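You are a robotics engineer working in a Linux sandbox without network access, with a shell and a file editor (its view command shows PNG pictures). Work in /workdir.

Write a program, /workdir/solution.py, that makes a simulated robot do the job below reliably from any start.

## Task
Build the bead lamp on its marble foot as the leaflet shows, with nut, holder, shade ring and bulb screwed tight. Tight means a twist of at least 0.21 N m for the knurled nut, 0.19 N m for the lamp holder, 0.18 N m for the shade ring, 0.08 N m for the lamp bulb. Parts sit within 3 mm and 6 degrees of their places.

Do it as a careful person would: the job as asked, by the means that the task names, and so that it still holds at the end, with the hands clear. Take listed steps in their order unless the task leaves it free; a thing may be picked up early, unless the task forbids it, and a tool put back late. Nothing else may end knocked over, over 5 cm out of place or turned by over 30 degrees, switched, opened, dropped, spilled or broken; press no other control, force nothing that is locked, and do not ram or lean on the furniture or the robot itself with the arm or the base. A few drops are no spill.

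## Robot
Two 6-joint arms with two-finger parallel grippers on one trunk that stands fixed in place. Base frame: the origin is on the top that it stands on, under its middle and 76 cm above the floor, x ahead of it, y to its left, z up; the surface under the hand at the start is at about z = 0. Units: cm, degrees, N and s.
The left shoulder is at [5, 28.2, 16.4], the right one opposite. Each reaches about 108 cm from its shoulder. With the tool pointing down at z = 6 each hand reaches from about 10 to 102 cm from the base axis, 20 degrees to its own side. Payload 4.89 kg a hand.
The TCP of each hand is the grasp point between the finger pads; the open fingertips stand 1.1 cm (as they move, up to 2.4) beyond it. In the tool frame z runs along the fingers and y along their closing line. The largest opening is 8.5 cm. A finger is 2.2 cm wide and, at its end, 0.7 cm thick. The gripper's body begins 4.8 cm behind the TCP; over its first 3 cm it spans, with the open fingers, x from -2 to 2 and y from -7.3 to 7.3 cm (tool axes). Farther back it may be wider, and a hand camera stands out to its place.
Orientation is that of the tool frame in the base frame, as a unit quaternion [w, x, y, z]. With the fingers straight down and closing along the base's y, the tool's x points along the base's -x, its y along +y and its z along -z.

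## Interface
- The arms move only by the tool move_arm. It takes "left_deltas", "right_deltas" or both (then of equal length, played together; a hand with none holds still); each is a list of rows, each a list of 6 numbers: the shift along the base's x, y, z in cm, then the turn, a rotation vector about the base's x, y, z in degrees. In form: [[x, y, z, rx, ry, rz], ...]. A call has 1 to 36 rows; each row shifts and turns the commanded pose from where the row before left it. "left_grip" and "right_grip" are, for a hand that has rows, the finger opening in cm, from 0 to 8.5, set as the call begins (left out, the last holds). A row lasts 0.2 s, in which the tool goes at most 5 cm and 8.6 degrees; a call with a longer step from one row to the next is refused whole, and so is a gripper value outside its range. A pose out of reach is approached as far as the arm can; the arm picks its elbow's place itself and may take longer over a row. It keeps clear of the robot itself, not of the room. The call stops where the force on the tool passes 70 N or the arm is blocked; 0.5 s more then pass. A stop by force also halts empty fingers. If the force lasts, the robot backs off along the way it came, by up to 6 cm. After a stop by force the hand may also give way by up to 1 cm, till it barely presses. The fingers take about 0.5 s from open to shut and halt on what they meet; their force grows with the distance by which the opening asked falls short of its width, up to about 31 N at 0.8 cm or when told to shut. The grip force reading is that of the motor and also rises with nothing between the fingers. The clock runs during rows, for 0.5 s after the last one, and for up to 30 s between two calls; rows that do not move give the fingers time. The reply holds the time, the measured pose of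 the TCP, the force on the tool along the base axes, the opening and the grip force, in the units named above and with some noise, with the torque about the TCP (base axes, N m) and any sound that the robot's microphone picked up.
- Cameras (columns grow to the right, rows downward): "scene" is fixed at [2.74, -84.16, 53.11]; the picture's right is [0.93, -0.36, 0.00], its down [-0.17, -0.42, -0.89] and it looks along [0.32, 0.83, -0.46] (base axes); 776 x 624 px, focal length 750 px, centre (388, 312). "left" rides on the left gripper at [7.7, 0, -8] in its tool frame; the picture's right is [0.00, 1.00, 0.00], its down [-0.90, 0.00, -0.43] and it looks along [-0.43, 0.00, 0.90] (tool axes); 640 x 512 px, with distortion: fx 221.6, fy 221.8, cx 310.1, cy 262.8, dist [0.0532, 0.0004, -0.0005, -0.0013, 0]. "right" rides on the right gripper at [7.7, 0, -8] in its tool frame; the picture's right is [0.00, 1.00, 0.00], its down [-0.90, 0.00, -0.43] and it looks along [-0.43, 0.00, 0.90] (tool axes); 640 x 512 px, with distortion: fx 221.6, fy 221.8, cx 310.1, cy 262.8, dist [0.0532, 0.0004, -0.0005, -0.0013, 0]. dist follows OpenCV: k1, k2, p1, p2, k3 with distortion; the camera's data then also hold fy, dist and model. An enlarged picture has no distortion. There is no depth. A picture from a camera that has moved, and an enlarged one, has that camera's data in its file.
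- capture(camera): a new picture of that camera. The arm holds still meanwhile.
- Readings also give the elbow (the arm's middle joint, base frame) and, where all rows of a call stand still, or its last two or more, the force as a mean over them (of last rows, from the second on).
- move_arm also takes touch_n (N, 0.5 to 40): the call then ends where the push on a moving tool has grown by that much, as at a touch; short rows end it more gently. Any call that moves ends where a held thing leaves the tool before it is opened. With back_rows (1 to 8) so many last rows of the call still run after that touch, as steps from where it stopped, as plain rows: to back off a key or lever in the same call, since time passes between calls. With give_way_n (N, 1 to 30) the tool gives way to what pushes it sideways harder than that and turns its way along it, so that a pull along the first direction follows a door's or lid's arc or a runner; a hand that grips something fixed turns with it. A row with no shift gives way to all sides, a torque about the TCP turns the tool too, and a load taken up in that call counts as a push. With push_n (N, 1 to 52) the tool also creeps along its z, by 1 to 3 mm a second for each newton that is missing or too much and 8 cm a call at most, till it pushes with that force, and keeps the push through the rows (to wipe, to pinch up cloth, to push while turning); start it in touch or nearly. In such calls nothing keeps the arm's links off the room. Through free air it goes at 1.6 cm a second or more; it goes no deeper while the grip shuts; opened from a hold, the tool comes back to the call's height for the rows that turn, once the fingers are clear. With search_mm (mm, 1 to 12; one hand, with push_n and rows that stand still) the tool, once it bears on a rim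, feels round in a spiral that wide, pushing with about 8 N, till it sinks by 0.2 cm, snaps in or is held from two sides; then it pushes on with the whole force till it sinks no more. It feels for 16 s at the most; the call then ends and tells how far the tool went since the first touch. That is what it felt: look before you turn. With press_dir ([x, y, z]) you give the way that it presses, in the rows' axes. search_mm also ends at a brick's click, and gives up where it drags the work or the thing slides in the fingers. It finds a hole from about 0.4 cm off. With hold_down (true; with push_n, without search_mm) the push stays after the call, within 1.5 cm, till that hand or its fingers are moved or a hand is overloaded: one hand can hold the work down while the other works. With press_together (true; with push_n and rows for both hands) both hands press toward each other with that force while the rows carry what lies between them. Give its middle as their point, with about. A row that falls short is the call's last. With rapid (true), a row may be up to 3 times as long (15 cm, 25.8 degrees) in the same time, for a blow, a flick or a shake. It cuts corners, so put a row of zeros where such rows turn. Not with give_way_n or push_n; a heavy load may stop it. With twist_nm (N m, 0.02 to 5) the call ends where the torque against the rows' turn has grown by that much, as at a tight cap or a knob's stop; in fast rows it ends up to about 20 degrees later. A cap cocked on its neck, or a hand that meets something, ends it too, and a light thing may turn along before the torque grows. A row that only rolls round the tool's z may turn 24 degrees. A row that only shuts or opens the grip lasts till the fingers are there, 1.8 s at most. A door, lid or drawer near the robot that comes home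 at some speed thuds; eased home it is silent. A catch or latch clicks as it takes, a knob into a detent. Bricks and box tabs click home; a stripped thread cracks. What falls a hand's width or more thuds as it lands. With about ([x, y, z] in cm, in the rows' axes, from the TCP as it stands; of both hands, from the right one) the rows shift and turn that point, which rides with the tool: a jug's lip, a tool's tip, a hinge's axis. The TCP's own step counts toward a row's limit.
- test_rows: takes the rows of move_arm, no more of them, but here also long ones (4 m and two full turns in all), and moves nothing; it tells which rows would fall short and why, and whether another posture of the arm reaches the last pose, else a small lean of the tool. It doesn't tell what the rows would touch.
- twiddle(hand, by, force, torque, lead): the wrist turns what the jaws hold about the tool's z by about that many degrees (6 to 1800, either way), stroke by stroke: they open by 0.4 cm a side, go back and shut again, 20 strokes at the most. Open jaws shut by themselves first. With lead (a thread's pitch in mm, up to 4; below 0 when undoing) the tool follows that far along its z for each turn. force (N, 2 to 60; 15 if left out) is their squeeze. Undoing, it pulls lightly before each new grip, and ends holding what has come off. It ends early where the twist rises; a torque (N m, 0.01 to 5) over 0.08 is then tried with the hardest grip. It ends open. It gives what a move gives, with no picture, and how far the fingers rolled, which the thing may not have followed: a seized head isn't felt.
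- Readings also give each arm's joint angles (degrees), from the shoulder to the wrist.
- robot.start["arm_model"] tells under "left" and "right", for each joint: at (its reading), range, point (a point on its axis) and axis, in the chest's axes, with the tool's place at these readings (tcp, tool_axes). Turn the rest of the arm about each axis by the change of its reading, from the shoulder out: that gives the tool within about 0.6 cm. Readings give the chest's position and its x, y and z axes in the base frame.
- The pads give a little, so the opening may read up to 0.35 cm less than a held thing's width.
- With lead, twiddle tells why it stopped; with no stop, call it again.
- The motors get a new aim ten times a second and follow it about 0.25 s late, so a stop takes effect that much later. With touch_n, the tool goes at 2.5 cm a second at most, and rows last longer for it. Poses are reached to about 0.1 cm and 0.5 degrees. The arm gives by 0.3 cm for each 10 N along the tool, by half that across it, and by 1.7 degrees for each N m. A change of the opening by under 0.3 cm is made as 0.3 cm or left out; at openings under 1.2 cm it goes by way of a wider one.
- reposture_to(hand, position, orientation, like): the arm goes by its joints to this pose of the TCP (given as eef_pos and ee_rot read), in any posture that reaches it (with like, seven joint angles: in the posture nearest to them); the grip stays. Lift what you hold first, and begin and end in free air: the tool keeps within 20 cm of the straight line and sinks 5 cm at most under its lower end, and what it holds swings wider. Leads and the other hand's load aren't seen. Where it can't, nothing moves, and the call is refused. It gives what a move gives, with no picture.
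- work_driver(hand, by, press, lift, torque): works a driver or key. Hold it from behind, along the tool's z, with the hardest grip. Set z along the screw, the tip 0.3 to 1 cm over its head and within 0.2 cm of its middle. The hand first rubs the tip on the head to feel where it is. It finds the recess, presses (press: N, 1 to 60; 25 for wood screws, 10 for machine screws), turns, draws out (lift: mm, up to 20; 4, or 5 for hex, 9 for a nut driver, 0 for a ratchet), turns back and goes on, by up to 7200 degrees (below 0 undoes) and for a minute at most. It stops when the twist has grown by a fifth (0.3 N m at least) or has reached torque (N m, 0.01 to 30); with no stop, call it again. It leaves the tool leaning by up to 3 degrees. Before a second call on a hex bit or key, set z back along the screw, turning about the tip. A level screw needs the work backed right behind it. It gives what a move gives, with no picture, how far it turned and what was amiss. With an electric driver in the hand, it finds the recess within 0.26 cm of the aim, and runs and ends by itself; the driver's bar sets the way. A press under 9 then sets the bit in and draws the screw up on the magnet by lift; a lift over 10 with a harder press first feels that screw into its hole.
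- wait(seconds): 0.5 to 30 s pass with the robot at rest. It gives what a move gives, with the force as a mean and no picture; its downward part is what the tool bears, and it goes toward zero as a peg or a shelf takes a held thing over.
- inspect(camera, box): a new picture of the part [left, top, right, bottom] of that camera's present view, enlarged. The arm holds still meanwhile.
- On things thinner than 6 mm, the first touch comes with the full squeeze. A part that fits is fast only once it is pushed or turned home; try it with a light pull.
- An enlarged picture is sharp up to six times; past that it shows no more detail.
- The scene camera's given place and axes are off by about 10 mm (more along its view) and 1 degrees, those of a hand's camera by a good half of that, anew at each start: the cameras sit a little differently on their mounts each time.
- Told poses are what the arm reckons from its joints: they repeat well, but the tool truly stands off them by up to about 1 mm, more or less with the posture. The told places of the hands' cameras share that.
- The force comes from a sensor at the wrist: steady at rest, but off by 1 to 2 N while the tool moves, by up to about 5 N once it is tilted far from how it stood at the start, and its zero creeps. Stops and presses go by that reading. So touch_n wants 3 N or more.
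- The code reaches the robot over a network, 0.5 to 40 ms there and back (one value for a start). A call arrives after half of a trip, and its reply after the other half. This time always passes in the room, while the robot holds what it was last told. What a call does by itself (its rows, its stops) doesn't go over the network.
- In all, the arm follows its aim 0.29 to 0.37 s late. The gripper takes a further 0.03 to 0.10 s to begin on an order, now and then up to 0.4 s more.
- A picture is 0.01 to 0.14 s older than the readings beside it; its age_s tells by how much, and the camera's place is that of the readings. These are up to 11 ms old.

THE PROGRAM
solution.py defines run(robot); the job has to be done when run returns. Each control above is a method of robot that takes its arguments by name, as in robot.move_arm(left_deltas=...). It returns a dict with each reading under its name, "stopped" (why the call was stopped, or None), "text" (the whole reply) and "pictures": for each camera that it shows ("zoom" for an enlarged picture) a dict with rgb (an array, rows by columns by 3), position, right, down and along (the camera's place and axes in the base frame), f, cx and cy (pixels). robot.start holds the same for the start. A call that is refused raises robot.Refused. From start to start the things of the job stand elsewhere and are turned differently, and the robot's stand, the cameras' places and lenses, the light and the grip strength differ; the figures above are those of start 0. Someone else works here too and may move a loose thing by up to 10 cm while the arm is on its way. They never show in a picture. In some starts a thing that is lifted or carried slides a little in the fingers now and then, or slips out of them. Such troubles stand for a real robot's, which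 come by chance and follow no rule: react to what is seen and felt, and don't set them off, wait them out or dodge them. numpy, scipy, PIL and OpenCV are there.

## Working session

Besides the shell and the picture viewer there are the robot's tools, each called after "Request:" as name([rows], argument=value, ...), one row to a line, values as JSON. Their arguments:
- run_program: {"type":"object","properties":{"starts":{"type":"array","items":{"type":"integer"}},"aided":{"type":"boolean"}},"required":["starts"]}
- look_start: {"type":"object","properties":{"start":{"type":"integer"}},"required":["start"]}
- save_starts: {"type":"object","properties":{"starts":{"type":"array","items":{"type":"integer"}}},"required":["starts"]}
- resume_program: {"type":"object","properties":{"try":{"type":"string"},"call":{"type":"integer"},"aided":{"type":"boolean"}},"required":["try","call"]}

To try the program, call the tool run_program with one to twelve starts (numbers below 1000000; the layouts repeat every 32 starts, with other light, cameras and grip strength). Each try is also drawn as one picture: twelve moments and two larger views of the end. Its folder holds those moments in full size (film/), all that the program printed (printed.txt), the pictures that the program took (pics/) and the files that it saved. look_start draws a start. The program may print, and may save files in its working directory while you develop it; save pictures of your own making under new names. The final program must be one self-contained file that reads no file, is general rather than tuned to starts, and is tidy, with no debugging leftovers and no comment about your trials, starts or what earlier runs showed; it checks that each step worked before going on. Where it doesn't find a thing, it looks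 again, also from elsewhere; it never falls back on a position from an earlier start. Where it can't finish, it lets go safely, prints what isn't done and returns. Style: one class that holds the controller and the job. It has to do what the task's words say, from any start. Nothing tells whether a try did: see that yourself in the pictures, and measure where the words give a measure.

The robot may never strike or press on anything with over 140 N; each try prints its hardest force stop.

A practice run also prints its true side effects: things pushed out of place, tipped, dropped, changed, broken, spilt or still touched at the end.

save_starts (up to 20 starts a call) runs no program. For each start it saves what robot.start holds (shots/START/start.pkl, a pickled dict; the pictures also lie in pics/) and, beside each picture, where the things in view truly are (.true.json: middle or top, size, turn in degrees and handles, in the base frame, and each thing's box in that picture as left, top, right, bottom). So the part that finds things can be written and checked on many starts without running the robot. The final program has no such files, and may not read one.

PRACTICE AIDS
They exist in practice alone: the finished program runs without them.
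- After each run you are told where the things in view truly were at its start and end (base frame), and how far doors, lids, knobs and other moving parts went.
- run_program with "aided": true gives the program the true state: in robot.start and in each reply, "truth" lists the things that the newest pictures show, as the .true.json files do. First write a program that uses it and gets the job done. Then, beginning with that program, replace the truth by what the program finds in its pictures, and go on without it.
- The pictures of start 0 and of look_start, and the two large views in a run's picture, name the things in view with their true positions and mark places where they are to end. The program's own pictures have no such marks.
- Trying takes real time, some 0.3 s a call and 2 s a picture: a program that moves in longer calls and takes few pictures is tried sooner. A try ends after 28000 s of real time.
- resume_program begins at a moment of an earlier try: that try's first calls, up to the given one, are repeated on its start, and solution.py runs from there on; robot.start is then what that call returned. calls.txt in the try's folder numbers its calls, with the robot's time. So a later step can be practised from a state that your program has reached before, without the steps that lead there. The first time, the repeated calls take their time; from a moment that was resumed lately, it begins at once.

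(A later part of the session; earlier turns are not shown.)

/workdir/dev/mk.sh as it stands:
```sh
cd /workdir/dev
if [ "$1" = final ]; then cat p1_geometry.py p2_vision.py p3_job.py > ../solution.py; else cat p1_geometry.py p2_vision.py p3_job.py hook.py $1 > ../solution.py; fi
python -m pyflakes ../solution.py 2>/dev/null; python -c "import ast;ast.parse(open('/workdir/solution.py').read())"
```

```bash
cd /workdir/dev && head -c 29000 p3_job.py
```

```text
# ---------------------------------------------------------------- the hand

def pose(place, axes):
    return Record(place=np.array(place, float), axes=axes)


def shifted(start, offset):
    return pose(start.place + offset, start.axes)


def carried(hand, held):
    """A part that is given in the tool's frame, in the base frame."""
    return part(held.name, hand.place + hand.axes @ held.centre, hand.axes @ held.axis, held.score)


def in_tool(hand, thing):
    """A part that is given in the base frame, in the tool's frame."""
    return part(thing.name, (thing.centre - hand.place) @ hand.axes, thing.axis @ hand.axes, thing.score)


def spin_between(start, end):
    return np.degrees(Rotation.from_matrix(end.axes @ start.axes.T).as_rotvec())


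def blend(start, end, share):
    spin = Rotation.from_rotvec(np.radians(spin_between(start, end)) * share).as_matrix()
    return pose(start.place + share * (end.place - start.place), spin @ start.axes)


def rows_between(start, end, step, swivel=8.0):
    shift, spin = end.place - start.place, spin_between(start, end)
    count = int(max(np.linalg.norm(shift) / step, np.linalg.norm(spin) / swivel)) + 1
    return [(np.r_[shift, spin] / count).tolist()] * count


def hand_points(opening):
    """Points on the fingers, links, wrist and camera of a hand, in the tool's frame."""
    half, tip = opening / 2, fingertip(opening)
    points = [(x, side * (half + out), tip - back) for x in (-1.1, 0, 1.1) for side in (1, -1)
              for back in (0, 1, 2, 3.5) for out in (0, 0.75 + 0.35 * back)]
    knuckle = 5.2 + opening / 4
    points += [(x, y * span, z) for x in (-2, 2) for y in (-1, -0.6, 0.6, 1)
               for z, span in ((-3, half + 2.8), (-5, knuckle), (-8, knuckle))]
    points += [radius * level(azimuth) + z * UP for azimuth in range(0, 360, 24)
               for z, radius in ((-7, 3.9), (-10, 4.3), (-13, 4.5), (-16, 4.5), (-19, 4.8), (-23, 6.5))]
    points += [(8.3, 0, -9.3) + 3.2 * unit((x, y, z)) for x in (-1, 0, 1) for y in (-1, 0, 1) for z in (-1, 0, 1)]
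    return np.array(points, float)


def columns(thing):
    """Upright cylinders (x, y, radius, top) that together enclose the thing."""
    if thing.name == 'foot':
        return [(*thing.centre[:2], 5.5, MARBLE), (*thing.centre[:2], 1.2, thing.shape.height)]
    if thing.name == 'bulb':
        return [(*ball[:2], radius, ball[2] + radius) for along, radius in ((1.2, 1.6), (-0.5, 1.1), (-2, 0.9))
                for ball in [thing.centre + along * thing.axis]]
    radius = thing.shape.radius + 0.4 * thing.shape.height * np.hypot(*thing.axis[:2])
    return [(*thing.centre[:2], radius, thing.centre[2] + depth_below(thing.shape, -thing.axis))]


# ---------------------------------------------------------------- the job

def step(name, guide, mouth, seat, thread=None, twist=0.0):
    """One step of the leaflet. The part goes onto the guide; the heights are those of the part's underside:
    where it meets the guide, where it ends and where its thread takes. twist is what counts as tight."""
    return Record(name=name, guide=guide, mouth=mouth, seat=seat, thread=thread, twist=twist)


LEAFLET = [
    step('collar', 'rod tip', 13.1, 1.8),
    step('oak bead', 'rod tip', 13.1, 2.9),
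    step('spacer', 'rod tip', 13.1, 5.5),
    step('teal bead', 'rod tip', 13.1, 6.4),
    step('spacer', 'rod tip', 13.1, 8.6),
    step('red bead', 'rod tip', 13.1, 9.5),
    step('nut', 'rod tip', 13.1, 11.2, thread=12.07, twist=0.21),
    step('holder', 'rod tip', 13.1, 12.5, thread=12.9, twist=0.19),
    step('dish', 'holder', 15.7, 13.7),
    step('ring', 'holder', 15.7, 13.9, thread=14.5, twist=0.18),
    step('bulb', 'holder', 15.7, 14.3, thread=14.9, twist=0.08),
    step('shade', 'dish', 14.9, 13.95),
    step('lid', 'shade', 21.35, 20.75),
]
OTHER = {'right': 'left', 'left': 'right'}
SIDE = {'right': -1, 'left': 1}
READY_JOINTS = [0, 0, 0, 90, 90, 90, 0]
PARKED_JOINTS = [60, -27, 0, 62, 35, 90, 60]
SURVEYS = [[(37, -24), (37, 0), (37, 22)],
           [(42, -32), (32, -14), (42, -2), (32, 12), (42, 26)],
           [(33, -30), (28, -16), (44, -16), (26, 0), (44, 12), (28, 18), (35, 30)]]
STILL = [[0.0] * 6]
SEEN = 0.4


class LampBuilder:
    """Finds the parts with the hand cameras and puts them on the foot in the leaflet's order."""

    def __init__(self, robot):
        self.robot = robot
        self.reading = robot.start
        self.aim = {hand: self.measured(hand) for hand in SIDE}
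        self.mount_error = {}
        self.hand = None
        self.parked = set()
        self.table = None
        self.overheads = []
        self.loose = []
        self.mistaken = []
        self.lamp = []
        self.held = None
        self.steadying = None
        self.to_do = list(LEAFLET)

    # ------------------------------------------------------------ the whole job

    def run(self):
        try:
            self.persist(self.prepare)
            while self.to_do:
                task = self.to_do[0]
                self.persist(self.put_on, task)
                if task.twist:
                    self.persist(self.screw_tight, task)
                self.to_do.pop(0)
                print(f'{task.name}: done')
        except (RuntimeError, self.robot.Refused) as trouble:
            print(f'Stopped: {trouble}. Not done: {", ".join(task.name for task in self.to_do)}.')
        self.withdraw()

    def persist(self, action, *arguments):
        """Does an action; after a setback it takes stock and tries again."""
        for remaining in range(6, -1, -1):
            try:
                return action(*arguments)
            except (RuntimeError, self.robot.Refused) as trouble:
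                if not remaining:
                    raise
                print(f'Setback: {trouble}')
                self.take_stock()

    def take_stock(self):
        self.act('wait', seconds=1.0)
        self.aim = {hand: self.measured(hand) for hand in SIDE}
        if self.held and not self.gripping():
            self.held = None
        if self.hand and self.aim[self.hand].place[2] < 30:
            near_lamp = self.lamp and apart(self.aim[self.hand].place, self.lamp[0].centre) < 6
            rise = max(self.safe_height() - self.aim[self.hand].place[2], 0) if near_lamp else 6
            self.move(shifted(self.aim[self.hand], rise * UP), step=1.0, touch_n=12)
        self.free_foot()

    def withdraw(self):
        """Puts down what is still held, and takes both hands clear."""
        for action in (self.take_stock, lambda: self.held and self.set_down(), lambda: self.park(self.hand)):
            try:
                action()
            except (RuntimeError, self.robot.Refused) as trouble:
                print(f'While withdrawing: {trouble}')

    def prepare(self):
        for hand in SIDE:
            if hand not in self.parked and hand != self.hand:
                self.go(pose(at_height(self.aim[hand].place, 36), downward(0)), self.ready(hand), hand=hand)
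        self.hand = self.hand or 'right'
        self.park(OTHER[self.hand])
        self.find_foot()
        self.calibrate()
        self.survey()

    # ------------------------------------------------------------ moving

    def act(self, control, **arguments):
        self.reading = getattr(self.robot, control)(**arguments)
        return self.reading['stopped']

    def measured(self, hand=None):
        hand = hand or self.hand
        w, x, y, z = self.reading[f'{hand}_ee_rot']
        return Record(place=np.array(self.reading[f'{hand}_eef_pos'], float),
                      axes=Rotation.from_quat([x, y, z, w]).as_matrix(), opening=self.reading[f'{hand}_opening'])

    def move(self, *poses, hand=None, step=4.0, grip=None, rest=1, **options):
        """Takes a hand through the poses; gives the reason if it doesn't arrive."""
        hand = hand or self.hand
        rows, goal = [], self.aim[hand]
        for following in poses:
            rows += rows_between(goal, following, step) + STILL * rest
            goal = following
        if grip is not None:
            options[f'{hand}_grip'] = float(np.clip(grip, 0, 8.5))
        stopped = None
        while rows and not stopped:
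            stopped = self.act('move_arm', **{f'{hand}_deltas': rows[:36]}, **options)
            rows = rows[36:]
        now = self.measured(hand)
        if not stopped and (np.linalg.norm(now.place - goal.place) > 0.7
                            or np.linalg.norm(spin_between(now, goal)) > 3):
            stopped = 'the hand fell short'
        self.aim[hand] = now if stopped else blend(goal, now, 0.4)
        return stopped

    def go(self, *poses, **options):
        stopped = self.move(*poses, **options)
        if stopped:
            raise RuntimeError(stopped)

    def settle(self, goal):
        """Goes to a nearby pose and takes out what error is left."""
        for _ in range(3):
            self.go(goal, step=2.0)
            if apart(self.measured().place, goal.place) < 0.06:
                break

    def set_fingers(self, opening, hand=None):
        hand = hand or self.hand
        self.move(self.aim[hand], hand=hand, grip=opening, rest=4)

    def gripping(self):
        return (self.reading[f'{self.hand}_finger_force'] > 8
                and -0.45 < self.measured().opening - self.held.shape.grip < 0.3 and self.measured().opening > 0.15)

    def reposture(self, hand, goal, joints):
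        x, y, z, w = Rotation.from_matrix(goal.axes).as_quat().tolist()
        stopped = self.act('reposture_to', hand=hand, position=goal.place.tolist(), orientation=[w, x, y, z],
                           like=joints)
        self.aim[hand] = self.measured(hand)
        if stopped:
            raise RuntimeError(stopped)

    def ready(self, hand):
        return pose((36, 24 * SIDE[hand], 34), downward(0))

    def park(self, hand):
        """Folds an arm up and back, which leaves the whole table to the other one."""
        if hand in self.parked:
            return
        if hand == self.hand:
            self.travel(self.ready(hand))
        model = self.robot.start['arm_model'][hand]
        goal = pose(model['tcp'], np.array(model['tool_axes']).T)
        for now, point, axis, wanted in list(zip(model['at'], model['point'], model['axis'], PARKED_JOINTS))[::-1]:
            joint = turn(axis, wanted - now)
            goal = pose(point + joint @ (goal.place - point), joint @ goal.axes)
        self.reposture(hand, shifted(goal, self.reading['chest position']), PARKED_JOINTS)
        self.parked.add(hand)

    def unpark(self, hand):
        if hand in self.parked:
            self.parked.remove(hand)
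            self.reposture(hand, self.ready(hand), READY_JOINTS)

    def work_with(self, hand):
        if hand != self.hand:
            self.park(self.hand)
            self.hand = hand
        self.unpark(hand)
        if hand not in self.mount_error:
            self.calibrate()

    def clearance(self, poses, opening, ignore=None):
        """For each pose, the room between the hand with its load and the things known to stand about."""
        points = hand_points(opening)
        if self.held:
            points = np.r_[points, surface(self.held, self.held.shape.radius / 2.5)]
        solids = [column for thing in self.loose + self.lamp if thing is not ignore for column in columns(thing)]
        x, y, radius, top = np.array(solids + [(0, 0, 1e3, -1)]).T[:, :, None]
        placed = [(at.place + points @ at.axes.T).T for at in poses]
        return np.array([np.maximum(np.hypot(px - x, py - y) - radius, pz - top).min() for px, py, pz in placed])

    def safe_height(self):
        """The height of the TCP at which the hand and its load pass over everything."""
        hanging = self.held.centre[2] + self.held.shape.height / 2 if self.held else 0
        return max([13.1] + [columns(thing)[-1][3] for thing in self.lamp]) + max(hanging, 2.4) + 2.5

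    def reachable(self, poses):
        start, rows = self.aim[self.hand], []
        for following in poses:
            rows += rows_between(start, following, 30, 60)
            start = following
        return 'every row is in reach' in self.robot.test_rows(**{f'{self.hand}_deltas': rows})['text']

    def halfway(self, start, end):
        """The pose halfway, turned the way round that keeps the wrist off its stop."""
        middle = 30 * -SIDE[self.hand]
        yaws = [(np.degrees(np.arctan2(-at.axes[0, 1], at.axes[1, 1])) - middle + 180) % 360 for at in (start, end)]
        turned_half = turn(UP, (yaws[1] - yaws[0]) / 2)
        return blend(pose(start.place, turned_half @ start.axes), pose(end.place, turned_half.T @ end.axes), 0.5)

    def route(self, goal, *beyond, ignore=None):
        """Poses that lead to the goal clear of everything, and from which those beyond are in reach; or None."""
        start, opening = self.aim[self.hand], self.measured().opening
        ends = self.clearance([start, goal], opening, ignore)
        lowest = max(start.place[2], goal.place[2])
        heights = [0] + [z for z in (lowest, lowest + 3, self.safe_height(), self.safe_height() + 4) if z >= lowest]
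        inward = goal.place + 9 * unit(at_height((33, 0) - goal.place[:2], 0))
        outward = start.place + 9 * unit(at_height((33, 0) - start.place[:2], 0))
        for leave, arrive in ((start.place, goal.place), (start.place, inward), (outward, goal.place)):
            for z in heights:
                first = pose(at_height(leave, max(z, start.place[2])), start.axes)
                last = pose(at_height(arrive, max(z, goal.place[2])), goal.axes)
                way = [start, first, self.halfway(first, last), last, goal]
                legs = [(a, b, len(rows_between(a, b, 1.5, 10))) for a, b in zip(way, way[1:])]
                passed = [blend(a, b, (k + 1) / n) for a, b, n in legs for k in range(n)]
                room = [np.minimum(ends - 0.1 + 0.1 * np.linalg.norm([at.place - start.place, at.place - goal.place],
                                                                     axis=1), 1.8).min() for at in passed]
                if (self.clearance(passed, opening, ignore) >= room).all() and self.reachable(way[1:] + list(beyond)):
                    return [b for a, b in zip(way, way[1:]) if b is goal or len(rows_between(a, b, 0.05, 0.5)) > 1]
        return None

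    def travel(self, goal, **options):
        way = self.route(goal)
        if not way:
            raise RuntimeError('there is no clear way for the hand')
        self.go(*way, step=3.0 if self.held else 4.5, **options)

    # ------------------------------------------------------------ looking

    def view_of(self, picture):
        view = Record(tone=tones(picture['rgb']), blurred={}, eye=np.array(picture['position'], float),
                      axes=np.array([picture['right'], picture['down'], picture['along']], float), f=picture['f'],
                      middle=np.array([picture['cx'], picture['cy']]) - 0.5, hand=self.measured(), table=self.table)
        return remounted(view, self.mount_error.get(self.hand, np.zeros(6)))

    def zoom(self, box):
        return self.view_of(self.robot.inspect(camera=self.hand, box=[float(v) for v in box])['pictures']['zoom'])

    def look(self, centre, size):
        """An enlarged picture of what lies within size of a point."""
        wide, now = self.view_of(self.robot.start['pictures'][self.hand]), self.measured()
        w, x, y, z = self.robot.start[f'{self.hand}_ee_rot']
        as_at_start = (self.robot.start[f'{self.hand}_eef_pos']
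                       + Rotation.from_quat([x, y, z, w]).apply((centre - now.place) @ now.axes))
        distance = max((as_at_start - wide.eye) @ wide.axes[2], 1)
        half = min(size / distance * wide.f, 190) * np.array([1.25, 1])
        middle = np.clip(project(wide, as_at_start), half, wide.tone.shape[1::-1] - half)
        return self.zoom([*(middle - half), *(middle + half)])

    def calibrate(self):
        """Finds how the working hand's camera sits on its mount, from six views of the marble."""
        foot = at_height(self.lamp[0].centre, self.safe_height() + 2)
        side = SIDE[self.hand]
        for lift in (0, 2):
            views = []
            for offset, axes in (((0, 0, 0), downward(90 * side)), ((0, 0, 0), downward(0)),
                                 ((0, 0, 0), downward(-120 * side)), ((6, 8 * side, 0), downward(0)),
                                 ((-3, 0, 0), turn(Y, -20) @ downward(0)),
                                 ((0, -8 * side, 2), turn(X, 20 * side) @ downward(0))):
                way = self.route(pose(foot + offset + lift * UP, axes))
                if way:
                    self.go(*way, grip=8.5)
                    views.append(self.look(at_height(foot, 3), 8))
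            error, misfit = mounting_error(views, foot)
            if misfit < 0.04:
                self.mount_error[self.hand] = self.mount_error.get(self.hand, 0) + error
                return
        raise RuntimeError('the camera could not be calibrated on the marble')

    def overview(self, places):
        """Looks down on the table from these places."""
        views = []
        for x, y in sorted(places, key=lambda place: place[1], reverse=self.aim[self.hand].place[1] > 0):
            way = self.route(pose((x, y, 34), downward(0)))
            if way:
                self.go(*way, step=4.5)
                views.append(self.zoom([150, 30, 470, 286]))
        if self.table is None:
            self.table = np.median(np.concatenate([view.tone[::8, ::8].reshape(-1, 3) for view in views]), axis=0)
        for view in views:
            view.table = self.table
        self.overheads = [overhead(view, (4, view.eye[1] - 30), (56, view.eye[1] + 30), 1.5) for view in views]
        return views

    def find_foot(self):
        for places in SURVEYS:
            self.overview(places)
            found = candidates('foot', self.overheads)
            if found and found[0].score > 0.25:
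                self.lamp = self.lamp or [part('foot', at_height(found[0].centre, SHAPES['foot'].height / 2))]
                self.centre_lamp(found[0].centre)
                return
        raise RuntimeError('the foot is not to be seen')

    def centre_lamp(self, place):
        for thing in self.lamp:
            thing.centre[:2] = place[:2]

    def survey(self, wanted=None):
        """Brings the list of loose parts up to date; looks from more places while the wanted one is missing."""
        for places in SURVEYS:
            views = self.overview(places)
            again = [refine(thing, views, (0.3, 0.2, 0.15), self.lamp, (1, 1, 0.3, 0.5)) for thing in self.loose]
            self.loose = [old for old, new in zip(self.loose, again) if new.score > SEEN]
            missing = [task.name for task in LEAFLET[len(self.lamp) - 1:]]
            for thing in self.loose + [self.held] * bool(self.held):
                if thing.name in missing:
                    missing.remove(thing.name)
            found = [thing for name in set(missing) for thing in candidates(name, self.overheads, self.lamp)]
            if any(thing.name == 'bulb' and thing.score > SEEN and thing.axis[2] < 0.7 for thing in found):
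                if not any(thing.name == 'bulb stand' for thing in self.loose):
                    missing.append('bulb stand')
                    found += candidates('bulb stand', self.overheads, self.lamp)
            for thing in sorted(found, key=lambda t: -t.score):
                taken = any(apart(thing.centre, other.centre) < max(thing.shape.radius, other.shape.radius)
                            for other in self.loose + self.lamp[:1])
                refuted = sum(apart(thing.centre, other.centre) < 1 for other in self.mistaken
                              if other.name == thing.name) > 1
                if thing.name in missing and thing.score > 0.8 * SEEN and not taken and not refuted:
                    missing.remove(thing.name)
                    self.loose.append(thing)
            if not wanted or any(thing.name == wanted for thing in self.loose):
                return
        raise RuntimeError(f'the {wanted} is not to be seen')

    def spot(self, guess, view, others, reach=2.0):
        """Where a part of the lamp, upright and at a known height, stands in a view."""
        size = guess.shape.radius + guess.shape.height / 2 + reach + 2
        top = overhead(view, guess.centre - size, guess.centre + size, guess.centre[2])
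        fits = [refine(start, [view], (0.25, 0.15, 0.1, 0.06, 0.06), others, (1, 1, 0, 0))
                for start in (guess, slide(top, guess, reach, others))]
        return max(fits, key=lambda t: t.score)

    # ------------------------------------------------------------ picking up and putting down

    def grasps(self, thing, view=None):
        """Ways to take a part from above, the best first."""
        shape, lean = thing.shape, np.hypot(*thing.axis[:2])
        underside = thing.centre - thing.axis * shape.height / 2
        middle = underside + thing.axis * (shape.tips + shape.height) / 2
        tips = underside[2] + thing.axis[2] * shape.tips + 0.5 * lean
        tips = max(tips, BOARD + 0.12) if lean else tips
        rims = (4.0, -4.0) if thing.name == 'dish' else (0.0,)
        options = []
        for yaw in np.arange(-120, 181, 15) * -SIDE[self.hand]:
            for rim in rims:
                axes = downward(yaw)
                grasp = pose(at_height(middle + rim * axes[:, 1], tips + fingertip(shape.grip)), axes)
                for spare in (1.6, 0.9):
                    opening = min(shape.grip + spare, 8.5)
                    room = self.clearance([grasp], opening, thing)[0]
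                    cost = (3 * max(1.2 - room, 0) + (1.6 - spare) + abs(yaw) / 300 + 12 * abs(axes[:, 1] @ thing.axis)
                            + 0.3 * max(grasp.place[0] + 9 * axes[0, 0] - 42, 0)
                            + 0.02 * apart(grasp.place, (33, 0)))
                    if view and tips < BOARD + 0.1:
                        prints = at_height(grasp.place, 0.4) + hand_points(opening + 0.6)[:48] @ axes.T * [1, 1, 0]
                        cost -= 5 * float(np.sort((sample(view, prints[None], 3)[0] - view.table)[:, 1])[:8].mean())
                    if room > -0.2:
                        options.append(Record(**vars(grasp), opening=opening, cost=cost))
        return sorted(options, key=lambda option: option.cost)

    def first_in_reach(self, grasps, tolerance=2.5):
        """The best of these grasps that the working hand can get to, or None."""
        for grasp in grasps[:24]:
            if grasp.cost < grasps[0].cost + tolerance and self.route(shifted(grasp, -8 * grasp.axes[:, 2]), grasp):
                return grasp
        return None

    def examine(self, thing, grasp):
        """Looks at a part from beside and from over its grasp; gives its true pose, or None if it isn't there."""
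        over, views = shifted(grasp, -8 * grasp.axes[:, 2]), []
        size = np.hypot(thing.shape.radius, thing.shape.height / 2) + 1.5
        asides = [shifted(over, over.axes @ offset) for offset in ((0, 9, -2), (0, -9, -2), (-9, 0, -2), (-9, 0, -8))]
        for aside in sorted(asides[:3], key=lambda at: apart(at.place, self.aim[self.hand].place)) + asides[3:]:
            way = self.clearance([aside], 8.5)[0] > 1.5 and self.route(aside)
            if way:
                self.go(*way, step=4.5, grip=grasp.opening)
                views.append(self.look(thing.centre, size))
                break
        self.travel(over, grip=grasp.opening)
        views.append(self.look(thing.centre, size))
        found = closest_fit(thing, views, self.lamp)
        self.loose = [other for other in self.loose if other is not thing]
        if found.score < SEEN or not plausible(found):
            self.mistaken.append(thing)
            return None, views[-1]
        self.loose.append(found)
        return found, views[-1]

    def pick_up(self, name, hands):
        """Finds a part and takes it with the first of these hands that can."""
        for _ in range(4):
            if not any(thing.name == name for thing in self.loose):
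                self.survey(name)
            guess = min((thing for thing in self.loose if thing.name == name), key=lambda t: t.centre[1] ** 2)
            grasp = None
            for hand, tolerance in [(hand, 2.5) for hand in hands] + [(hand, 20) for hand in hands[::-1]]:
                if not grasp:
                    self.work_with(hand)
                    grasp = self.first_in_reach(self.grasps(guess), tolerance)
            if not grasp:
                self.loose = [other for other in self.loose if other is not guess]
                self.mistaken.append(guess)
                raise RuntimeError(f'neither hand can get to the {name}')
            thing, view = self.examine(guess, grasp)
            if not thing:
                print(f'The {name} is not where it was.')
                self.survey(name)
                continue
            for _ in range(3):
                options = self.grasps(thing, view)
                for option in options:
                    option.cost += np.linalg.norm(spin_between(option, grasp)) / 200
                grasp = self.first_in_reach(sorted(options, key=lambda option: option.cost), 20)
                if not grasp:
                    break
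                if self.close_on(thing, grasp):
                    return
                break
        raise RuntimeError(f'the {name} could not be picked up')

    def close_on(self, thing, grasp):
        """Lowers the open fingers round a part, shuts them and lifts; tells whether the part came along."""
        back = -grasp.axes[:, 2]
        clear_of_it = min(thing.centre[2] + depth_below(thing.shape, -thing.axis) + 3.2 - grasp.place[2], 7)
        self.travel(shifted(grasp, 8 * back), grip=grasp.opening)
        self.settle(shifted(grasp, clear_of_it * back))
        if self.move(grasp, step=0.45, touch_n=6) and (self.measured().place - grasp.place) @ back > 0.2:
            self.go(shifted(grasp, 8 * back))
            return False
        self.set_fingers(thing.shape.grip - 0.5 if thing.name == 'shade' else 0)
        self.held = in_tool(self.measured(), thing)
        if thing.name != 'dish':
            self.held.centre[1] = 0
        if self.gripping():
            self.loose = [other for other in self.loose if other is not thing]
            self.move(shifted(self.aim[self.hand], 3 * UP), step=1.0)
        if not self.gripping():
            self.held = None
            self.set_fingers(grasp.opening)
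            self.go(shifted(self.aim[self.hand], 5 * UP))
        return bool(self.held)

    def free_spot(self):
        """A bare place on the table beside the foot, in reach of both hands."""
        def cost(place):
            busy = 0.0
            for top in self.overheads:
                column, row = np.round(project(top, at_height(place, top.z))).astype(int)
                window = np.s_[max(row - 40, 0):max(row + 40, 0), max(column - 40, 0):max(column + 40, 0)]
                if top.valid[window].sum() > 3000:
                    busy = max(busy, float((top.maps.max(axis=0)[window] > 110).mean()))
            room = min([apart(place, thing.centre) - thing.shape.radius for thing in self.loose + self.lamp])
            return 60 * busy + max(9 - room, 0) + 0.1 * apart(place, self.lamp[0].centre + (3, 14, 0))

        return min((at_height(self.lamp[0].centre + (dx, dy, 0), 0) for dx in range(-3, 10, 3)
                    for dy in range(11, 24, 3)), key=cost)

    def set_down(self):
        """Puts the held part on a bare place, where it comes to lie flat and can be taken anew."""
        axes, name = downward(0), self.held.name
        load = carried(pose((0, 0, 0), axes), self.held)
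        goal = pose(self.free_spot() + depth_below(load.shape, load.axis) * UP - load.centre, axes)
        self.travel(shifted(goal, 4 * UP))
        self.move(shifted(goal, -0.1 * UP), step=0.4, touch_n=4)
        place = carried(self.measured(), self.held).centre
        self.release()
        self.go(shifted(self.aim[self.hand], 8 * UP), step=2.0)
        self.loose.append(part(name, at_height(place, load.shape.height / 2)))

    def release(self):
        self.set_fingers(self.held.shape.grip + 1.5)
        self.held = None

    # ------------------------------------------------------------ assembling

    def guide_of(self, task):
        if task.guide == 'rod tip':
            return part('rod tip', at_height(self.lamp[0].centre, 12.0))
        return next(thing for thing in self.lamp if thing.name == task.guide)

    def sighting_pose(self, task, axes):
        """A pose over the lamp from which the camera sees the guide past the held part."""
        guide, shape = self.guide_of(task), self.held.shape
        hanging = self.held.centre[2] + shape.height / 2
        z = self.safe_height() + 1
        reach = (7.7 - max(shape.radiu
```

```bash
cd /workdir/dev && tail -c +29001 p3_job.py; cat hook.py
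```

```text
s, 1.3)) * (8 + z - task.mouth) / (8 + hanging)
        aside = max(8.3 + max(guide.shape.radius, 1.8) - reach, 0)
        return pose(at_height(guide.centre, z) - axes @ (aside, self.held.centre[1], 0), axes)

    def sight_guide(self, task):
        """Measures where the guide stands; tells whether it was seen."""
        guide = self.guide_of(task)
        marker = self.lamp[-1] if task.guide == 'rod tip' else guide
        view = self.look((guide.centre + marker.centre) / 2,
                         marker.shape.radius + 1.5 + 0.25 * (guide.centre[2] - marker.centre[2]))
        others = [thing for thing in self.lamp if thing is not marker] + [carried(view.hand, self.held)]
        found = self.spot(marker, view, others)
        if found.score < 0.75 * SEEN:
            return False
        self.centre_lamp(found.centre)
        if marker is not guide:
            others = self.lamp[1:] + others[-1:]
            tip = refine(self.guide_of(task), [view], (0.2, 0.15, 0.1, 0.06, 0.06), others, (1, 1, 0, 0))
            if tip.score > 0.5 * SEEN and apart(tip.centre, found.centre) < 0.3:
                self.centre_lamp(tip.centre)
        return True

    def check_hold(self):
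        """Measures how the part sits in the fingers; tells whether it sits square enough to be fitted."""
        expected = carried(self.measured(), self.held)
        view = self.look(expected.centre, np.hypot(expected.shape.radius, expected.shape.height / 2) + 1)
        if not self.gripping():
            raise RuntimeError(f'the {expected.name} has slipped out')
        steady = refine(expected, [view], (0.2, 0.15, 0.1, 0.06, 0.06), free=(1, 1, 0, 0))
        starts = [steady] + [part(expected.name, expected.centre + view.hand.axes @ (x, 0, z), expected.axis)
                             for x, z in ((0, 0.4), (0.4, 0), (-0.4, 0))]
        slid = max((refine(start, [view]) for start in starts), key=lambda t: t.score)
        unmoved = angle(slid.axis, steady.axis) < 3 and abs(slid.centre[2] - steady.centre[2]) < 0.2
        best = steady if unmoved or steady.score > 0.95 * slid.score else slid
        if best.score < 0.75 * SEEN:
            return False
        self.held = in_tool(view.hand, best)
        off_centre = abs(self.held.centre[0])
        return angle(best.axis, UP) < 4 and off_centre < 0.35 and abs(best.centre[2] - expected.centre[2]) < 0.4

    def over_guide(self, axes, underside, nudge=(0, 0)):
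        """The pose that holds the part on the lamp's axis, with its underside at this height."""
        load = carried(pose((0, 0, 0), axes), self.held)
        bottom = load.centre - load.axis * load.shape.height / 2
        return pose(at_height(self.lamp[0].centre[:2] + nudge, underside) - bottom, axes)

    def underside(self):
        return carried(self.measured(), self.held).centre[2] - self.held.shape.height / 2

    def put_on(self, task):
        """Fetches a part, and leaves it in its place or started on its thread."""
        axes = downward(90 if task.twist else 0)
        for _ in range(5):
            if not self.held:
                self.pick_up(task.name, ['right', 'left'] if task.twist else [self.hand, OTHER[self.hand]])
            if angle(self.held.axis, -UP) < 4 and not (task.twist and self.hand == 'left'):
                self.travel(self.sighting_pose(task, axes))
                if self.check_hold():
                    break
            self.set_down()
        else:
            raise RuntimeError(f'the {task.name} would not sit square in the fingers')
        if not self.sight_guide(task):
            self.set_down()
            self.find_foot()
            raise RuntimeError('the lamp was not where it had been')
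        if task.twist:
            self.steady_foot()
        self.enter(task, axes)
        self.release()
        self.lamp.append(part(task.name, at_height(self.lamp[0].centre, task.seat + SHAPES[task.name].height / 2)))
        if not task.twist and not self.in_place(task):
            self.lamp.pop()
            raise RuntimeError(f'the {task.name} is not in its place')

    def enter(self, task, axes):
        """Lowers the held part onto its guide, feeling round for the way in if it lands on the rim."""
        nudges = [np.zeros(2)] * 2 + [0.16 * level(60 * k)[:2] for k in range(6)]
        for attempt, nudge in enumerate(nudges):
            if attempt == 1 or task.twist and attempt == 0:
                self.go(pose(at_height(self.aim[self.hand].place, self.safe_height() + 1), axes), step=2.0)
                self.go(self.sighting_pose(task, axes))
                if not (self.check_hold() and self.sight_guide(task)):
                    raise RuntimeError(f'the {task.name} and the lamp could not be lined up')
            if attempt < 2:
                self.go(pose(at_height(self.over_guide(axes, 0).place, self.aim[self.hand].place[2]), axes), step=2.0)
            self.settle(self.over_guide(axes, task.mouth + 0.6, nudge))
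            weightless = self.lifting_force()
            lowest = task.thread - 0.4 if task.twist else max(task.seat - 0.3, task.mouth - 0.9)
            touched = self.move(self.over_guide(axes, lowest, nudge), step=0.12, touch_n=4)
            if not self.gripping():
                raise RuntimeError(f'the {task.name} has slipped out')
            gone_in = self.underside() < task.mouth - 0.35
            if task.twist:
                gone_in = gone_in or task.mouth - task.thread < 0.4
                if gone_in and self.underside() > task.thread + 0.3:
                    self.move(self.over_guide(axes, lowest, nudge), step=0.12, touch_n=7)
                if gone_in and self.start_thread(weightless):
                    return
            elif gone_in:
                deepest = self.over_guide(axes, task.seat + 0.05, nudge)
                if task.guide == 'rod tip':
                    deepest.place[2] = max(deepest.place[2], task.mouth - 4.4)
                if deepest.place[2] < self.aim[self.hand].place[2] - 0.1:
                    self.move(deepest, step=0.4 if not touched else 0.2, touch_n=8)
                return
            self.go(pose(self.aim[self.hand].place + (task.mouth + 0.6 - self.underside()) * UP,
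                         self.aim[self.hand].axes), step=0.5)
            self.go(*[pose(self.aim[self.hand].place, turned_to) for turned_to in
                      (self.halfway(self.aim[self.hand], pose(self.aim[self.hand].place, axes)).axes, axes)])
        raise RuntimeError(f'the {task.name} would not go on')

    def in_place(self, task):
        """Backs off and checks by eye that the last part sits at its height on the lamp's axis."""
        thing, others = self.lamp[-1], self.lamp[:-1]
        self.go(pose(at_height(self.aim[self.hand].place, self.safe_height() + 1), self.aim[self.hand].axes), step=2.5)
        views = []
        for offset in ((-2, 0, 0), (2, 8, 0), (2, -8, 0)):
            self.travel(pose(at_height(thing.centre, self.safe_height() + 2) + offset, downward(0)))
            views.append(self.look(thing.centre, np.hypot(thing.shape.radius, thing.shape.height / 2) + 1.5))
            found = self.spot(thing, views[-1], others, 1.0)
            free = refine(found, views, (0.2, 0.1, 0.1, 0.06), others)
            if (found.score > 0.75 * SEEN and apart(found.centre, thing.centre) < 0.3 + 0.5 * bool(task.twist)
                    and angle(free.axis, UP) < 5 and abs(free.centre[2] - thing.centre[2]) < 0.3):
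                self.centre_lamp(found.centre)
                return True
        return False

    # ------------------------------------------------------------ screwing

    def steady_foot(self):
        """Presses the marble down with the shut left hand, so that the foot neither tips nor turns along."""
        if self.steadying:
            return
        out = level(75)
        along, beneath = unit(-out - UP), unit(out - UP)
        axes = np.c_[np.cross(beneath, along), beneath, along]
        touch = pose(at_height(self.lamp[0].centre, MARBLE) + 4.4 * out - 2.38 * along - 0.7 * beneath, axes)
        self.unpark('left')
        self.steadying = [shifted(touch, 2.5 * UP + out), shifted(touch, 13 * out + 18 * UP), self.ready('left')]
        self.go(*self.steadying[1::-1], shifted(touch, 0.5 * UP), hand='left', grip=0)
        stopped = self.act('move_arm', left_deltas=STILL * 8, push_n=30, press_dir=[0, 0, -1], hold_down=True)
        self.aim['left'] = self.measured('left')
        if stopped or abs(self.aim['left'].place[2] - touch.place[2]) > 0.9:
            raise RuntimeError('the left hand did not land on the marble')

    def free_foot(self):
        if self.steadying:
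            way, self.steadying = self.steadying, None
            self.aim['left'] = self.measured('left')
            self.move(*[at for at in way if at.place[2] > self.aim['left'].place[2]], hand='left', step=3.0)
            self.park('left')

    def lifting_force(self):
        self.act('wait', seconds=0.5)
        return self.reading[f'{self.hand}_ft_force'][2]

    def twist(self):
        """The twist against tightening, as the mean of a few readings."""
        readings = []
        for _ in range(3):
            self.act('wait', seconds=0.5)
            readings.append(self.reading[f'{self.hand}_moment'][2])
        return float(np.mean(readings))

    def start_thread(self, weightless):
        """Turns the part in by half a turn under a light push; tells whether it then resists a light pull."""
        offset = carried(self.measured(), self.held).centre - self.measured().place
        self.act('move_arm', right_deltas=[[0, 0, 0, 0, 0, -8.0]] * 25, push_n=4, about=offset.tolist())
        self.aim['right'] = pushing = self.measured()
        self.move(shifted(pushing, 0.25 * UP), step=0.1)
        taken = self.lifting_force() < weightless - 2
        self.move(shifted(self.aim['right'], -0.2 * UP * taken), step=0.2)
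        return taken and self.gripping()

    def screw_tight(self, task):
        """Runs the part down its thread, proves the twist at the wrist and checks the result by eye."""
        shape = SHAPES[task.name]
        height = task.seat + shape.tips + fingertip(shape.grip)
        if apart(self.aim['right'].place, self.lamp[0].centre) > 1:
            self.travel(pose(at_height(self.lamp[0].centre, self.safe_height()), downward(0)), grip=shape.grip + 1.5)
        self.steady_foot()
        for _ in range(7):
            yaw = np.degrees(np.arctan2(-self.aim['right'].axes[0, 1], self.aim['right'].axes[1, 1]))
            self.move(pose(at_height(self.lamp[0].centre, height + 0.1), downward(yaw)), step=0.4, touch_n=6)
            stopped = self.act('twiddle', hand='right', by=900, force=15, lead=0.5, torque=1.3 * task.twist)
            self.aim['right'] = self.measured()
            if stopped and self.proves_tight(task):
                break
        else:
            raise RuntimeError(f'the {task.name} does not come tight')
        seated = self.in_place(task)
        self.free_foot()
        if not seated:
            raise RuntimeError(f'the {task.name} is not seated')

    def proves_tight(self, task):
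        """Grips the part hard and turns on in small steps until it bears well over the twist asked for."""
        if self.reading['right_joint angles'][-1] > 120:
            self.go(pose(self.aim['right'].place, turn(UP, 60) @ self.aim['right'].axes))
        slack = self.twist()
        self.set_fingers(0)
        borne = 0.0
        for _ in range(16):
            borne = self.twist() - slack
            if borne > 1.15 * task.twist + 0.02:
                break
            self.act('move_arm', right_deltas=[[0, 0, 0, 0, 0, -0.5]])
        self.aim['right'] = self.measured()
        self.set_fingers(SHAPES[task.name].grip + 1.2)
        print(f'{task.name}: bears a twist of {borne:.2f} N m')
        return borne > 1.15 * task.twist + 0.02


def run(robot):
    LampBuilder(robot).run()

# ---- development hook
import time as _time, pickle as _pickle, functools as _ft, sys as _sys, traceback as _tb
np.set_printoptions(precision=2, suppress=True, linewidth=200)
_NAME={'lamp collar':'collar','lamp spacer':'spacer','knurled nut':'nut','lamp holder':'holder','shade dish':'dish','shade ring':'ring','lamp bulb':'bulb','opal shade':'shade','shade lid':'lid','lamp foot':'foot','oak bead':'oak bead','teal bead':'teal bead','red bead':'red bead'}
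_T0=_time.time(); _S={'truth':[], 'views':[], 'depth':0}
def _fmt(v):
    if isinstance(v,Record):
        if hasattr(v,'centre'): return f'<{v.name} {v.centre} t{min(angle(v.axis,UP),angle(v.axis,-UP)):.1f} s{v.score:.2f}>'
        if hasattr(v,'place'): return f'<{v.place} yaw{np.degrees(np.arctan2(-v.axes[0,1],v.axes[1,1])):.0f} lean{angle(v.axes[:,2],-UP):.0f}>'
        if hasattr(v,'seat'): return v.name
        return '<v>'
    if isinstance(v,(list,tuple)): return '['+', '.join(map(_fmt,v))+']'
    if isinstance(v,float): return f'{v:.2f}'
    return str(v)
def _truth(name,c):
    if name=='rod tip': name='foot'
    T=[t for t in _S['truth'] if _NAME.get(t['name'])==name]
    if not T: return ''
    t=min(T,key=lambda t:apart(t['centre'],c)); return f" TRUE d{c-np.array(t['centre'])} t{t['tilt']}"
def _log(self,*a): print(f"[{self.reading['time_s']:.0f}|{_time.time()-_T0:.0f}]",*a,flush=True)
def _wrap(name,extra=None):
    f=getattr(LampBuilder,name)
    def g(self,*a,**k):
        r=f(self,*a,**k); _log(self,name,_fmt(a)[:90],'->',_fmt(r),extra(self,a,r) if extra else ''); return r
    setattr(LampBuilder,name,g)
_act=LampBuilder.act
def _act2(self,control,**k):
    r=_act(self,control,**k)
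    if r or control=='twiddle' or 'push_n' in k or 'sound' in self.reading['text'].lower() or 'heard' in self.reading['text'].lower():
        h=k.get('hand') or ('left' if 'left_deltas' in k else 'right' if 'right_deltas' in k else self.hand); R=self.reading
        ex=' '.join(l for l in R['text'].split('\n') if not l.startswith(('left','right','chest','time_s','truth')))
        _log(self,'  act',control,h,R[h+'_eef_pos'],'F',R[h+'_ft_force'],'Mz',R[h+'_moment'][2],'o',R[h+'_opening'],ex[:170].replace('; the commanded pose is now the measured one','').replace('the force on the tool changed by as much as was asked','touch'))
    return r
LampBuilder.act=_act2
def _zoom(self,box):
    r=self.robot.inspect(camera=self.hand,box=[float(v) for v in box]); _S['truth']=r.get('truth') or []
    v=self.view_of(r['pictures']['zoom']); c=_sys._getframe(1); who=c.f_code.co_name
    if who=='look': who=c.f_back.f_code.co_name
    d={k:x for k,x in vars(v).items() if k not in('tone','blurred')}
    slim=lambda t:t and (t.name,t.centre.copy(),t.axis.copy())
    d.update(who=who,time=self.reading['time_s'],truth=_S['truth'],held=slim(self.held),lamp=[slim(t) for t in self.lamp],loose=[slim(t) for t in self.loose],task=self.to_do[0].name if self.to_do else None,side=self.hand,n=len(_S['views']))
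    _S['views'].append(d); _pickle.dump(_S['views'],open('views.pkl','wb'))
    return v
LampBuilder.zoom=_zoom
_wrap('calibrate',lambda s,a,r:f'{s.hand} {s.mount_error[s.hand]*[57,57,57,1,1,1]}')
_wrap('survey',lambda s,a,r:' '.join(f'{t.name}({t.centre[0]:.0f},{t.centre[1]:.0f} t{angle(t.axis,UP):.0f} s{t.score:.2f})' for t in s.loose))
_wrap('find_foot',lambda s,a,r:_fmt(s.lamp[0]))
_wrap('examine',lambda s,a,r:_truth(r[0].name,r[0].centre) if r[0] else '')
_wrap('close_on',lambda s,a,r:f'{s.hand} o{s.measured().opening} {_fmt(s.held)}')
_wrap('check_hold',lambda s,a,r:_fmt(s.held)+_truth(s.held.name,carried(s.measured(),s.held).centre))
_wrap('sight_guide',lambda s,a,r:f'{s.lamp[0].centre[:2]}'+_truth(s.lamp[-1].name,s.lamp[-1].centre))
_wrap('spot'); _wrap('set_down'); _wrap('start_thread',lambda s,a,r:f'{s.underside():.2f}'); _wrap('lifting_force')
_wrap('enter',lambda s,a,r:f'underside {s.underside():.2f}')
_wrap('in_place',lambda s,a,r:_truth(s.lamp[-1].name,s.lamp[-1].centre))
_tw=LampBuilder.twist
def _tw2(self):
    r=_tw(self); print(f'{r:.2f}',end=' '); return r
LampBuilder.twist=_tw2
_run=run
def run(robot):
    try: _run(robot)
    except Exception: _tb.print_exc(file=_sys.stdout)
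    print('cpu',_time.process_time(),' '*1500)
```

```bash
cd /workdir/dev && bash mk.sh && cd .. && cat tab.py | head -30; python tab.py | cut -c1-260 | head -40
```

```text
import json,glob
for s in range(32):
    th={}
    for c in ['scene','left','right']:
        for t in json.load(open(f'shots/{s}/pics/000_{c}.true.json'))['things']:
            th[(t['name'],tuple(t['centre']))]=t
    print('==',s)
    print('; '.join(f"{k[0]} {t['centre']}"+(f" TILT{t['tilt']}" if t['tilt'] else '')+ (f" {t['size']}" if s<4 else '') for k,t in sorted(th.items()) if 'tea' != k[0][:3] or 'teal' in k[0]))
== 0
knurled nut [24.6, 31.3, 1.3] [2.9, 2.8, 1.0]; lamp bulb [31.3, -11.7, 3.6] [3.2, 3.2, 5.6]; lamp collar [44.2, -12.1, 1.3] TILT22 [4.2, 4.2, 1.1]; lamp holder [21.7, 18.6, 2.4] [3.6, 3.6, 3.2]; lamp spacer [23.9, 0.4, 1.3] [2.4, 2.3, 0.9]; lamp spacer [24.2, 
== 1
knurled nut [18.0, 32.3, 1.3] [2.9, 2.8, 1.0]; lamp bulb [32.1, -8.8, 3.6] [3.2, 3.2, 5.6]; lamp collar [39.6, -6.9, 1.4] [4.2, 4.2, 1.1]; lamp holder [22.6, 22.6, 2.4] [3.6, 3.6, 3.2]; lamp spacer [17.0, 14.5, 1.1] TILT42 [2.4, 2.3, 0.9]; lamp spacer [19.6, -
== 2
knurled nut [23.7, 29.3, 1.3] [2.9, 2.8, 1.0]; lamp bulb [25.5, -17.5, 2.0] TILT77 [3.2, 3.2, 5.6]; lamp collar [35.1, -13.9, 1.4] [4.2, 4.2, 1.1]; lamp holder [20.0, 21.9, 2.4] [3.6, 3.6, 3.2]; lamp spacer [20.8, -1.4, 1.3] [2.4, 2.3, 0.9]; lamp spacer [22.0,
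== 3
knurled nut [20.0, 21.6, 1.3] [2.9, 2.8, 1.0]; lamp bulb [36.7, -18.5, 2.0] TILT77 [3.2, 3.2, 5.6]; lamp collar [44.6, -15.4, 1.3] TILT22 [4.2, 4.2, 1.1]; lamp holder [24.1, 6.9, 2.4] [3.6, 3.6, 3.2]; lamp spacer [18.2, 4.2, 1.1] TILT41 [2.4, 2.3, 0.9]; lamp s
== 4
knurled nut [19.9, 26.7, 1.3]; lamp bulb [29.2, -15.3, 3.6]; lamp collar [42.2, -13.9, 1.3] TILT21; lamp holder [19.8, 18.6, 2.4]; lamp spacer [17.5, 10.8, 0.9] TILT25; lamp spacer [19.9, -5.3, 1.3]; lid [66.0, 2.4, 10.7]; oak bead [21.2, -24.0, 2.1]; opal sha
== 5
knurled nut [23.5, 32.9, 1.3]; lamp bulb [29.0, -10.1, 3.6]; lamp collar [36.7, -9.8, 1.4]; lamp holder [22.9, 20.6, 2.4]; lamp spacer [21.9, 2.1, 1.3]; lamp spacer [22.6, 14.8, 1.3]; lid [66.6, 6.0, 10.7]; oak bead [22.5, -18.6, 2.1]; opal shade [35.2, -34.0,
== 6
knurled nut [24.8, 29.4, 1.3]; lamp bulb [29.2, -12.8, 3.6]; lamp collar [36.9, -12.2, 1.4]; lamp holder [17.3, 18.6, 2.1] TILT20; lamp spacer [21.6, -0.9, 1.3]; lamp spacer [26.9, 22.9, 0.5]; lid [66.1, 4.9, 10.7]; oak bead [24.1, -22.3, 2.1]; opal shade [38.
== 7
knurled nut [20.6, 24.5, 1.3]; lamp bulb [26.0, -22.4, 2.1] TILT76; lamp collar [36.2, -17.4, 1.4]; lamp holder [20.6, 12.1, 2.4]; lamp spacer [18.8, -5.2, 1.3]; lamp spacer [24.4, 6.5, 1.1] TILT41; leaflet [56.8, -30.3, 13.3]; lid [65.1, 0.0, 10.7]; oak bead 
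== 8
knurled nut [17.7, 32.7, 1.3]; lamp bulb [30.0, -14.9, 2.1] TILT76; lamp collar [37.9, -7.2, 1.4]; lamp holder [20.3, 14.0, 2.4]; lamp spacer [15.0, 14.8, 0.5]; lamp spacer [21.3, 2.0, 1.3]; leaflet [61.1, -17.1, 13.3]; lid [64.7, 13.3, 10.7]; oak bead [26.5, 
== 9
knurled nut [23.1, 29.1, 1.3]; lamp bulb [28.0, -14.0, 3.6]; lamp collar [35.7, -13.8, 1.4]; lamp holder [17.6, 16.1, 2.1] TILT19; lamp spacer [17.3, -3.0, 1.1] TILT44; lamp spacer [26.1, 10.1, 0.9] TILT24; leaflet [56.3, -29.2, 13.3]; lid [65.8, 1.6, 10.7]; o
== 10
knurled nut [21.8, 33.9, 0.9] TILT20; lamp bulb [31.7, -6.9, 3.6]; lamp collar [39.2, -5.0, 1.4]; lamp holder [14.7, 20.7, 2.1] TILT17; lamp spacer [20.2, 16.0, 1.3]; lamp spacer [22.2, 3.5, 1.3]; leaflet [63.3, -14.8, 13.3]; lid [65.1, 16.7, 10.7]; oak bead [
== 11
knurled nut [27.0, 35.3, 1.3]; lamp bulb [30.9, -8.0, 3.6]; lamp collar [38.6, -7.9, 1.4]; lamp holder [24.8, 22.9, 2.4]; lamp spacer [24.3, 1.8, 1.1] TILT37; lamp spacer [30.0, 20.9, 0.9] TILT26; leaflet [60.9, -21.8, 13.3]; oak bead [25.1, -17.0, 2.1]; opal 
== 12
knurled nut [21.9, 29.3, 1.3]; lamp bulb [28.8, -17.2, 2.1] TILT76; lamp collar [40.8, -14.2, 1.4]; lamp holder [21.3, 13.4, 2.4]; lamp spacer [21.6, -1.6, 1.3]; lamp spacer [26.2, 11.5, 0.9] TILT22; lid [66.1, 4.2, 10.7]; oak bead [25.0, -23.4, 2.1]; opal sha
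== 13
knurled nut [23.6, 26.2, 1.1] TILT26; lamp bulb [27.3, -16.6, 3.6]; lamp collar [35.0, -15.9, 1.4]; lamp holder [19.7, 13.7, 2.4]; lamp spacer [19.6, -4.8, 1.3]; lamp spacer [24.1, 7.8, 0.9] TILT22; lid [64.0, 1.4, 10.7]; oak bead [22.3, -26.1, 2.1]; opal shad
== 14
knurled nut [27.0, 2.3, 1.1] TILT30; lamp bulb [27.2, -25.4, 2.1] TILT76; lamp collar [39.7, -21.4, 1.4]; lamp holder [30.0, 19.5, 2.2] TILT22; lamp spacer [17.7, -9.3, 1.1] TILT41; lamp spacer [20.4, 2.3, 1.3]; lid [66.2, -10.0, 10.7]; oak bead [19.2, -30.1, 
== 15
knurled nut [17.9, 16.8, 1.0] TILT22; lamp bulb [28.3, -8.4, 3.6]; lamp collar [36.0, -8.2, 1.4]; lamp holder [17.9, 22.5, 2.1] TILT18; lamp spacer [20.9, 2.4, 1.3]; lamp spacer [28.9, 25.4, 0.5]; lid [66.0, 7.3, 10.7]; oak bead [22.7, -17.6, 2.1]; opal shade 
== 16
knurled nut [23.9, 30.3, 1.3]; lamp bulb [26.7, -13.0, 3.6]; lamp collar [34.4, -13.1, 1.4]; lamp holder [22.5, 18.0, 2.4]; lamp spacer [20.4, -0.4, 1.3]; lamp spacer [21.8, 12.2, 1.3]; leaflet [55.3, -29.4, 13.3]; lid [65.2, 0.8, 10.7]; oak bead [23.5, -21.0,
== 17
knurled nut [19.0, 28.7, 1.3]; lamp bulb [33.7, -11.5, 3.6]; lamp collar [45.1, -10.7, 1.4]; lamp holder [22.5, 17.8, 2.4]; lamp spacer [20.7, 10.8, 1.3]; lamp spacer [24.7, -0.6, 1.3]; leaflet [62.8, -19.5, 13.3]; lid [68.1, 10.7, 10.7]; oak bead [29.8, -21.5
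== 18
knurled nut [19.8, 33.3, 1.3]; lamp bulb [33.3, -7.4, 3.6]; lamp collar [40.9, -5.8, 1.4]; lamp holder [22.2, 21.8, 2.4]; lamp spacer [22.8, 16.0, 1.3]; lamp spacer [23.7, 1.4, 1.3]; leaflet [63.1, -17.8, 13.3]; oak bead [29.5, -17.5, 2.1]; opal shade [43.0, -
== 19
knurled nut [20.3, 28.8, 1.3]; lamp bulb [30.9, -11.5, 3.6]; lamp collar [38.5, -9.7, 1.4]; lamp holder [14.9, 16.4, 2.2] TILT23; lamp spacer [17.9, 23.3, 1.3]; lamp spacer [18.7, -2.9, 1.3]; lid [64.8, 11.4, 10.7]; oak bead [29.2, -21.2, 2.1]; opal shade [41.
```

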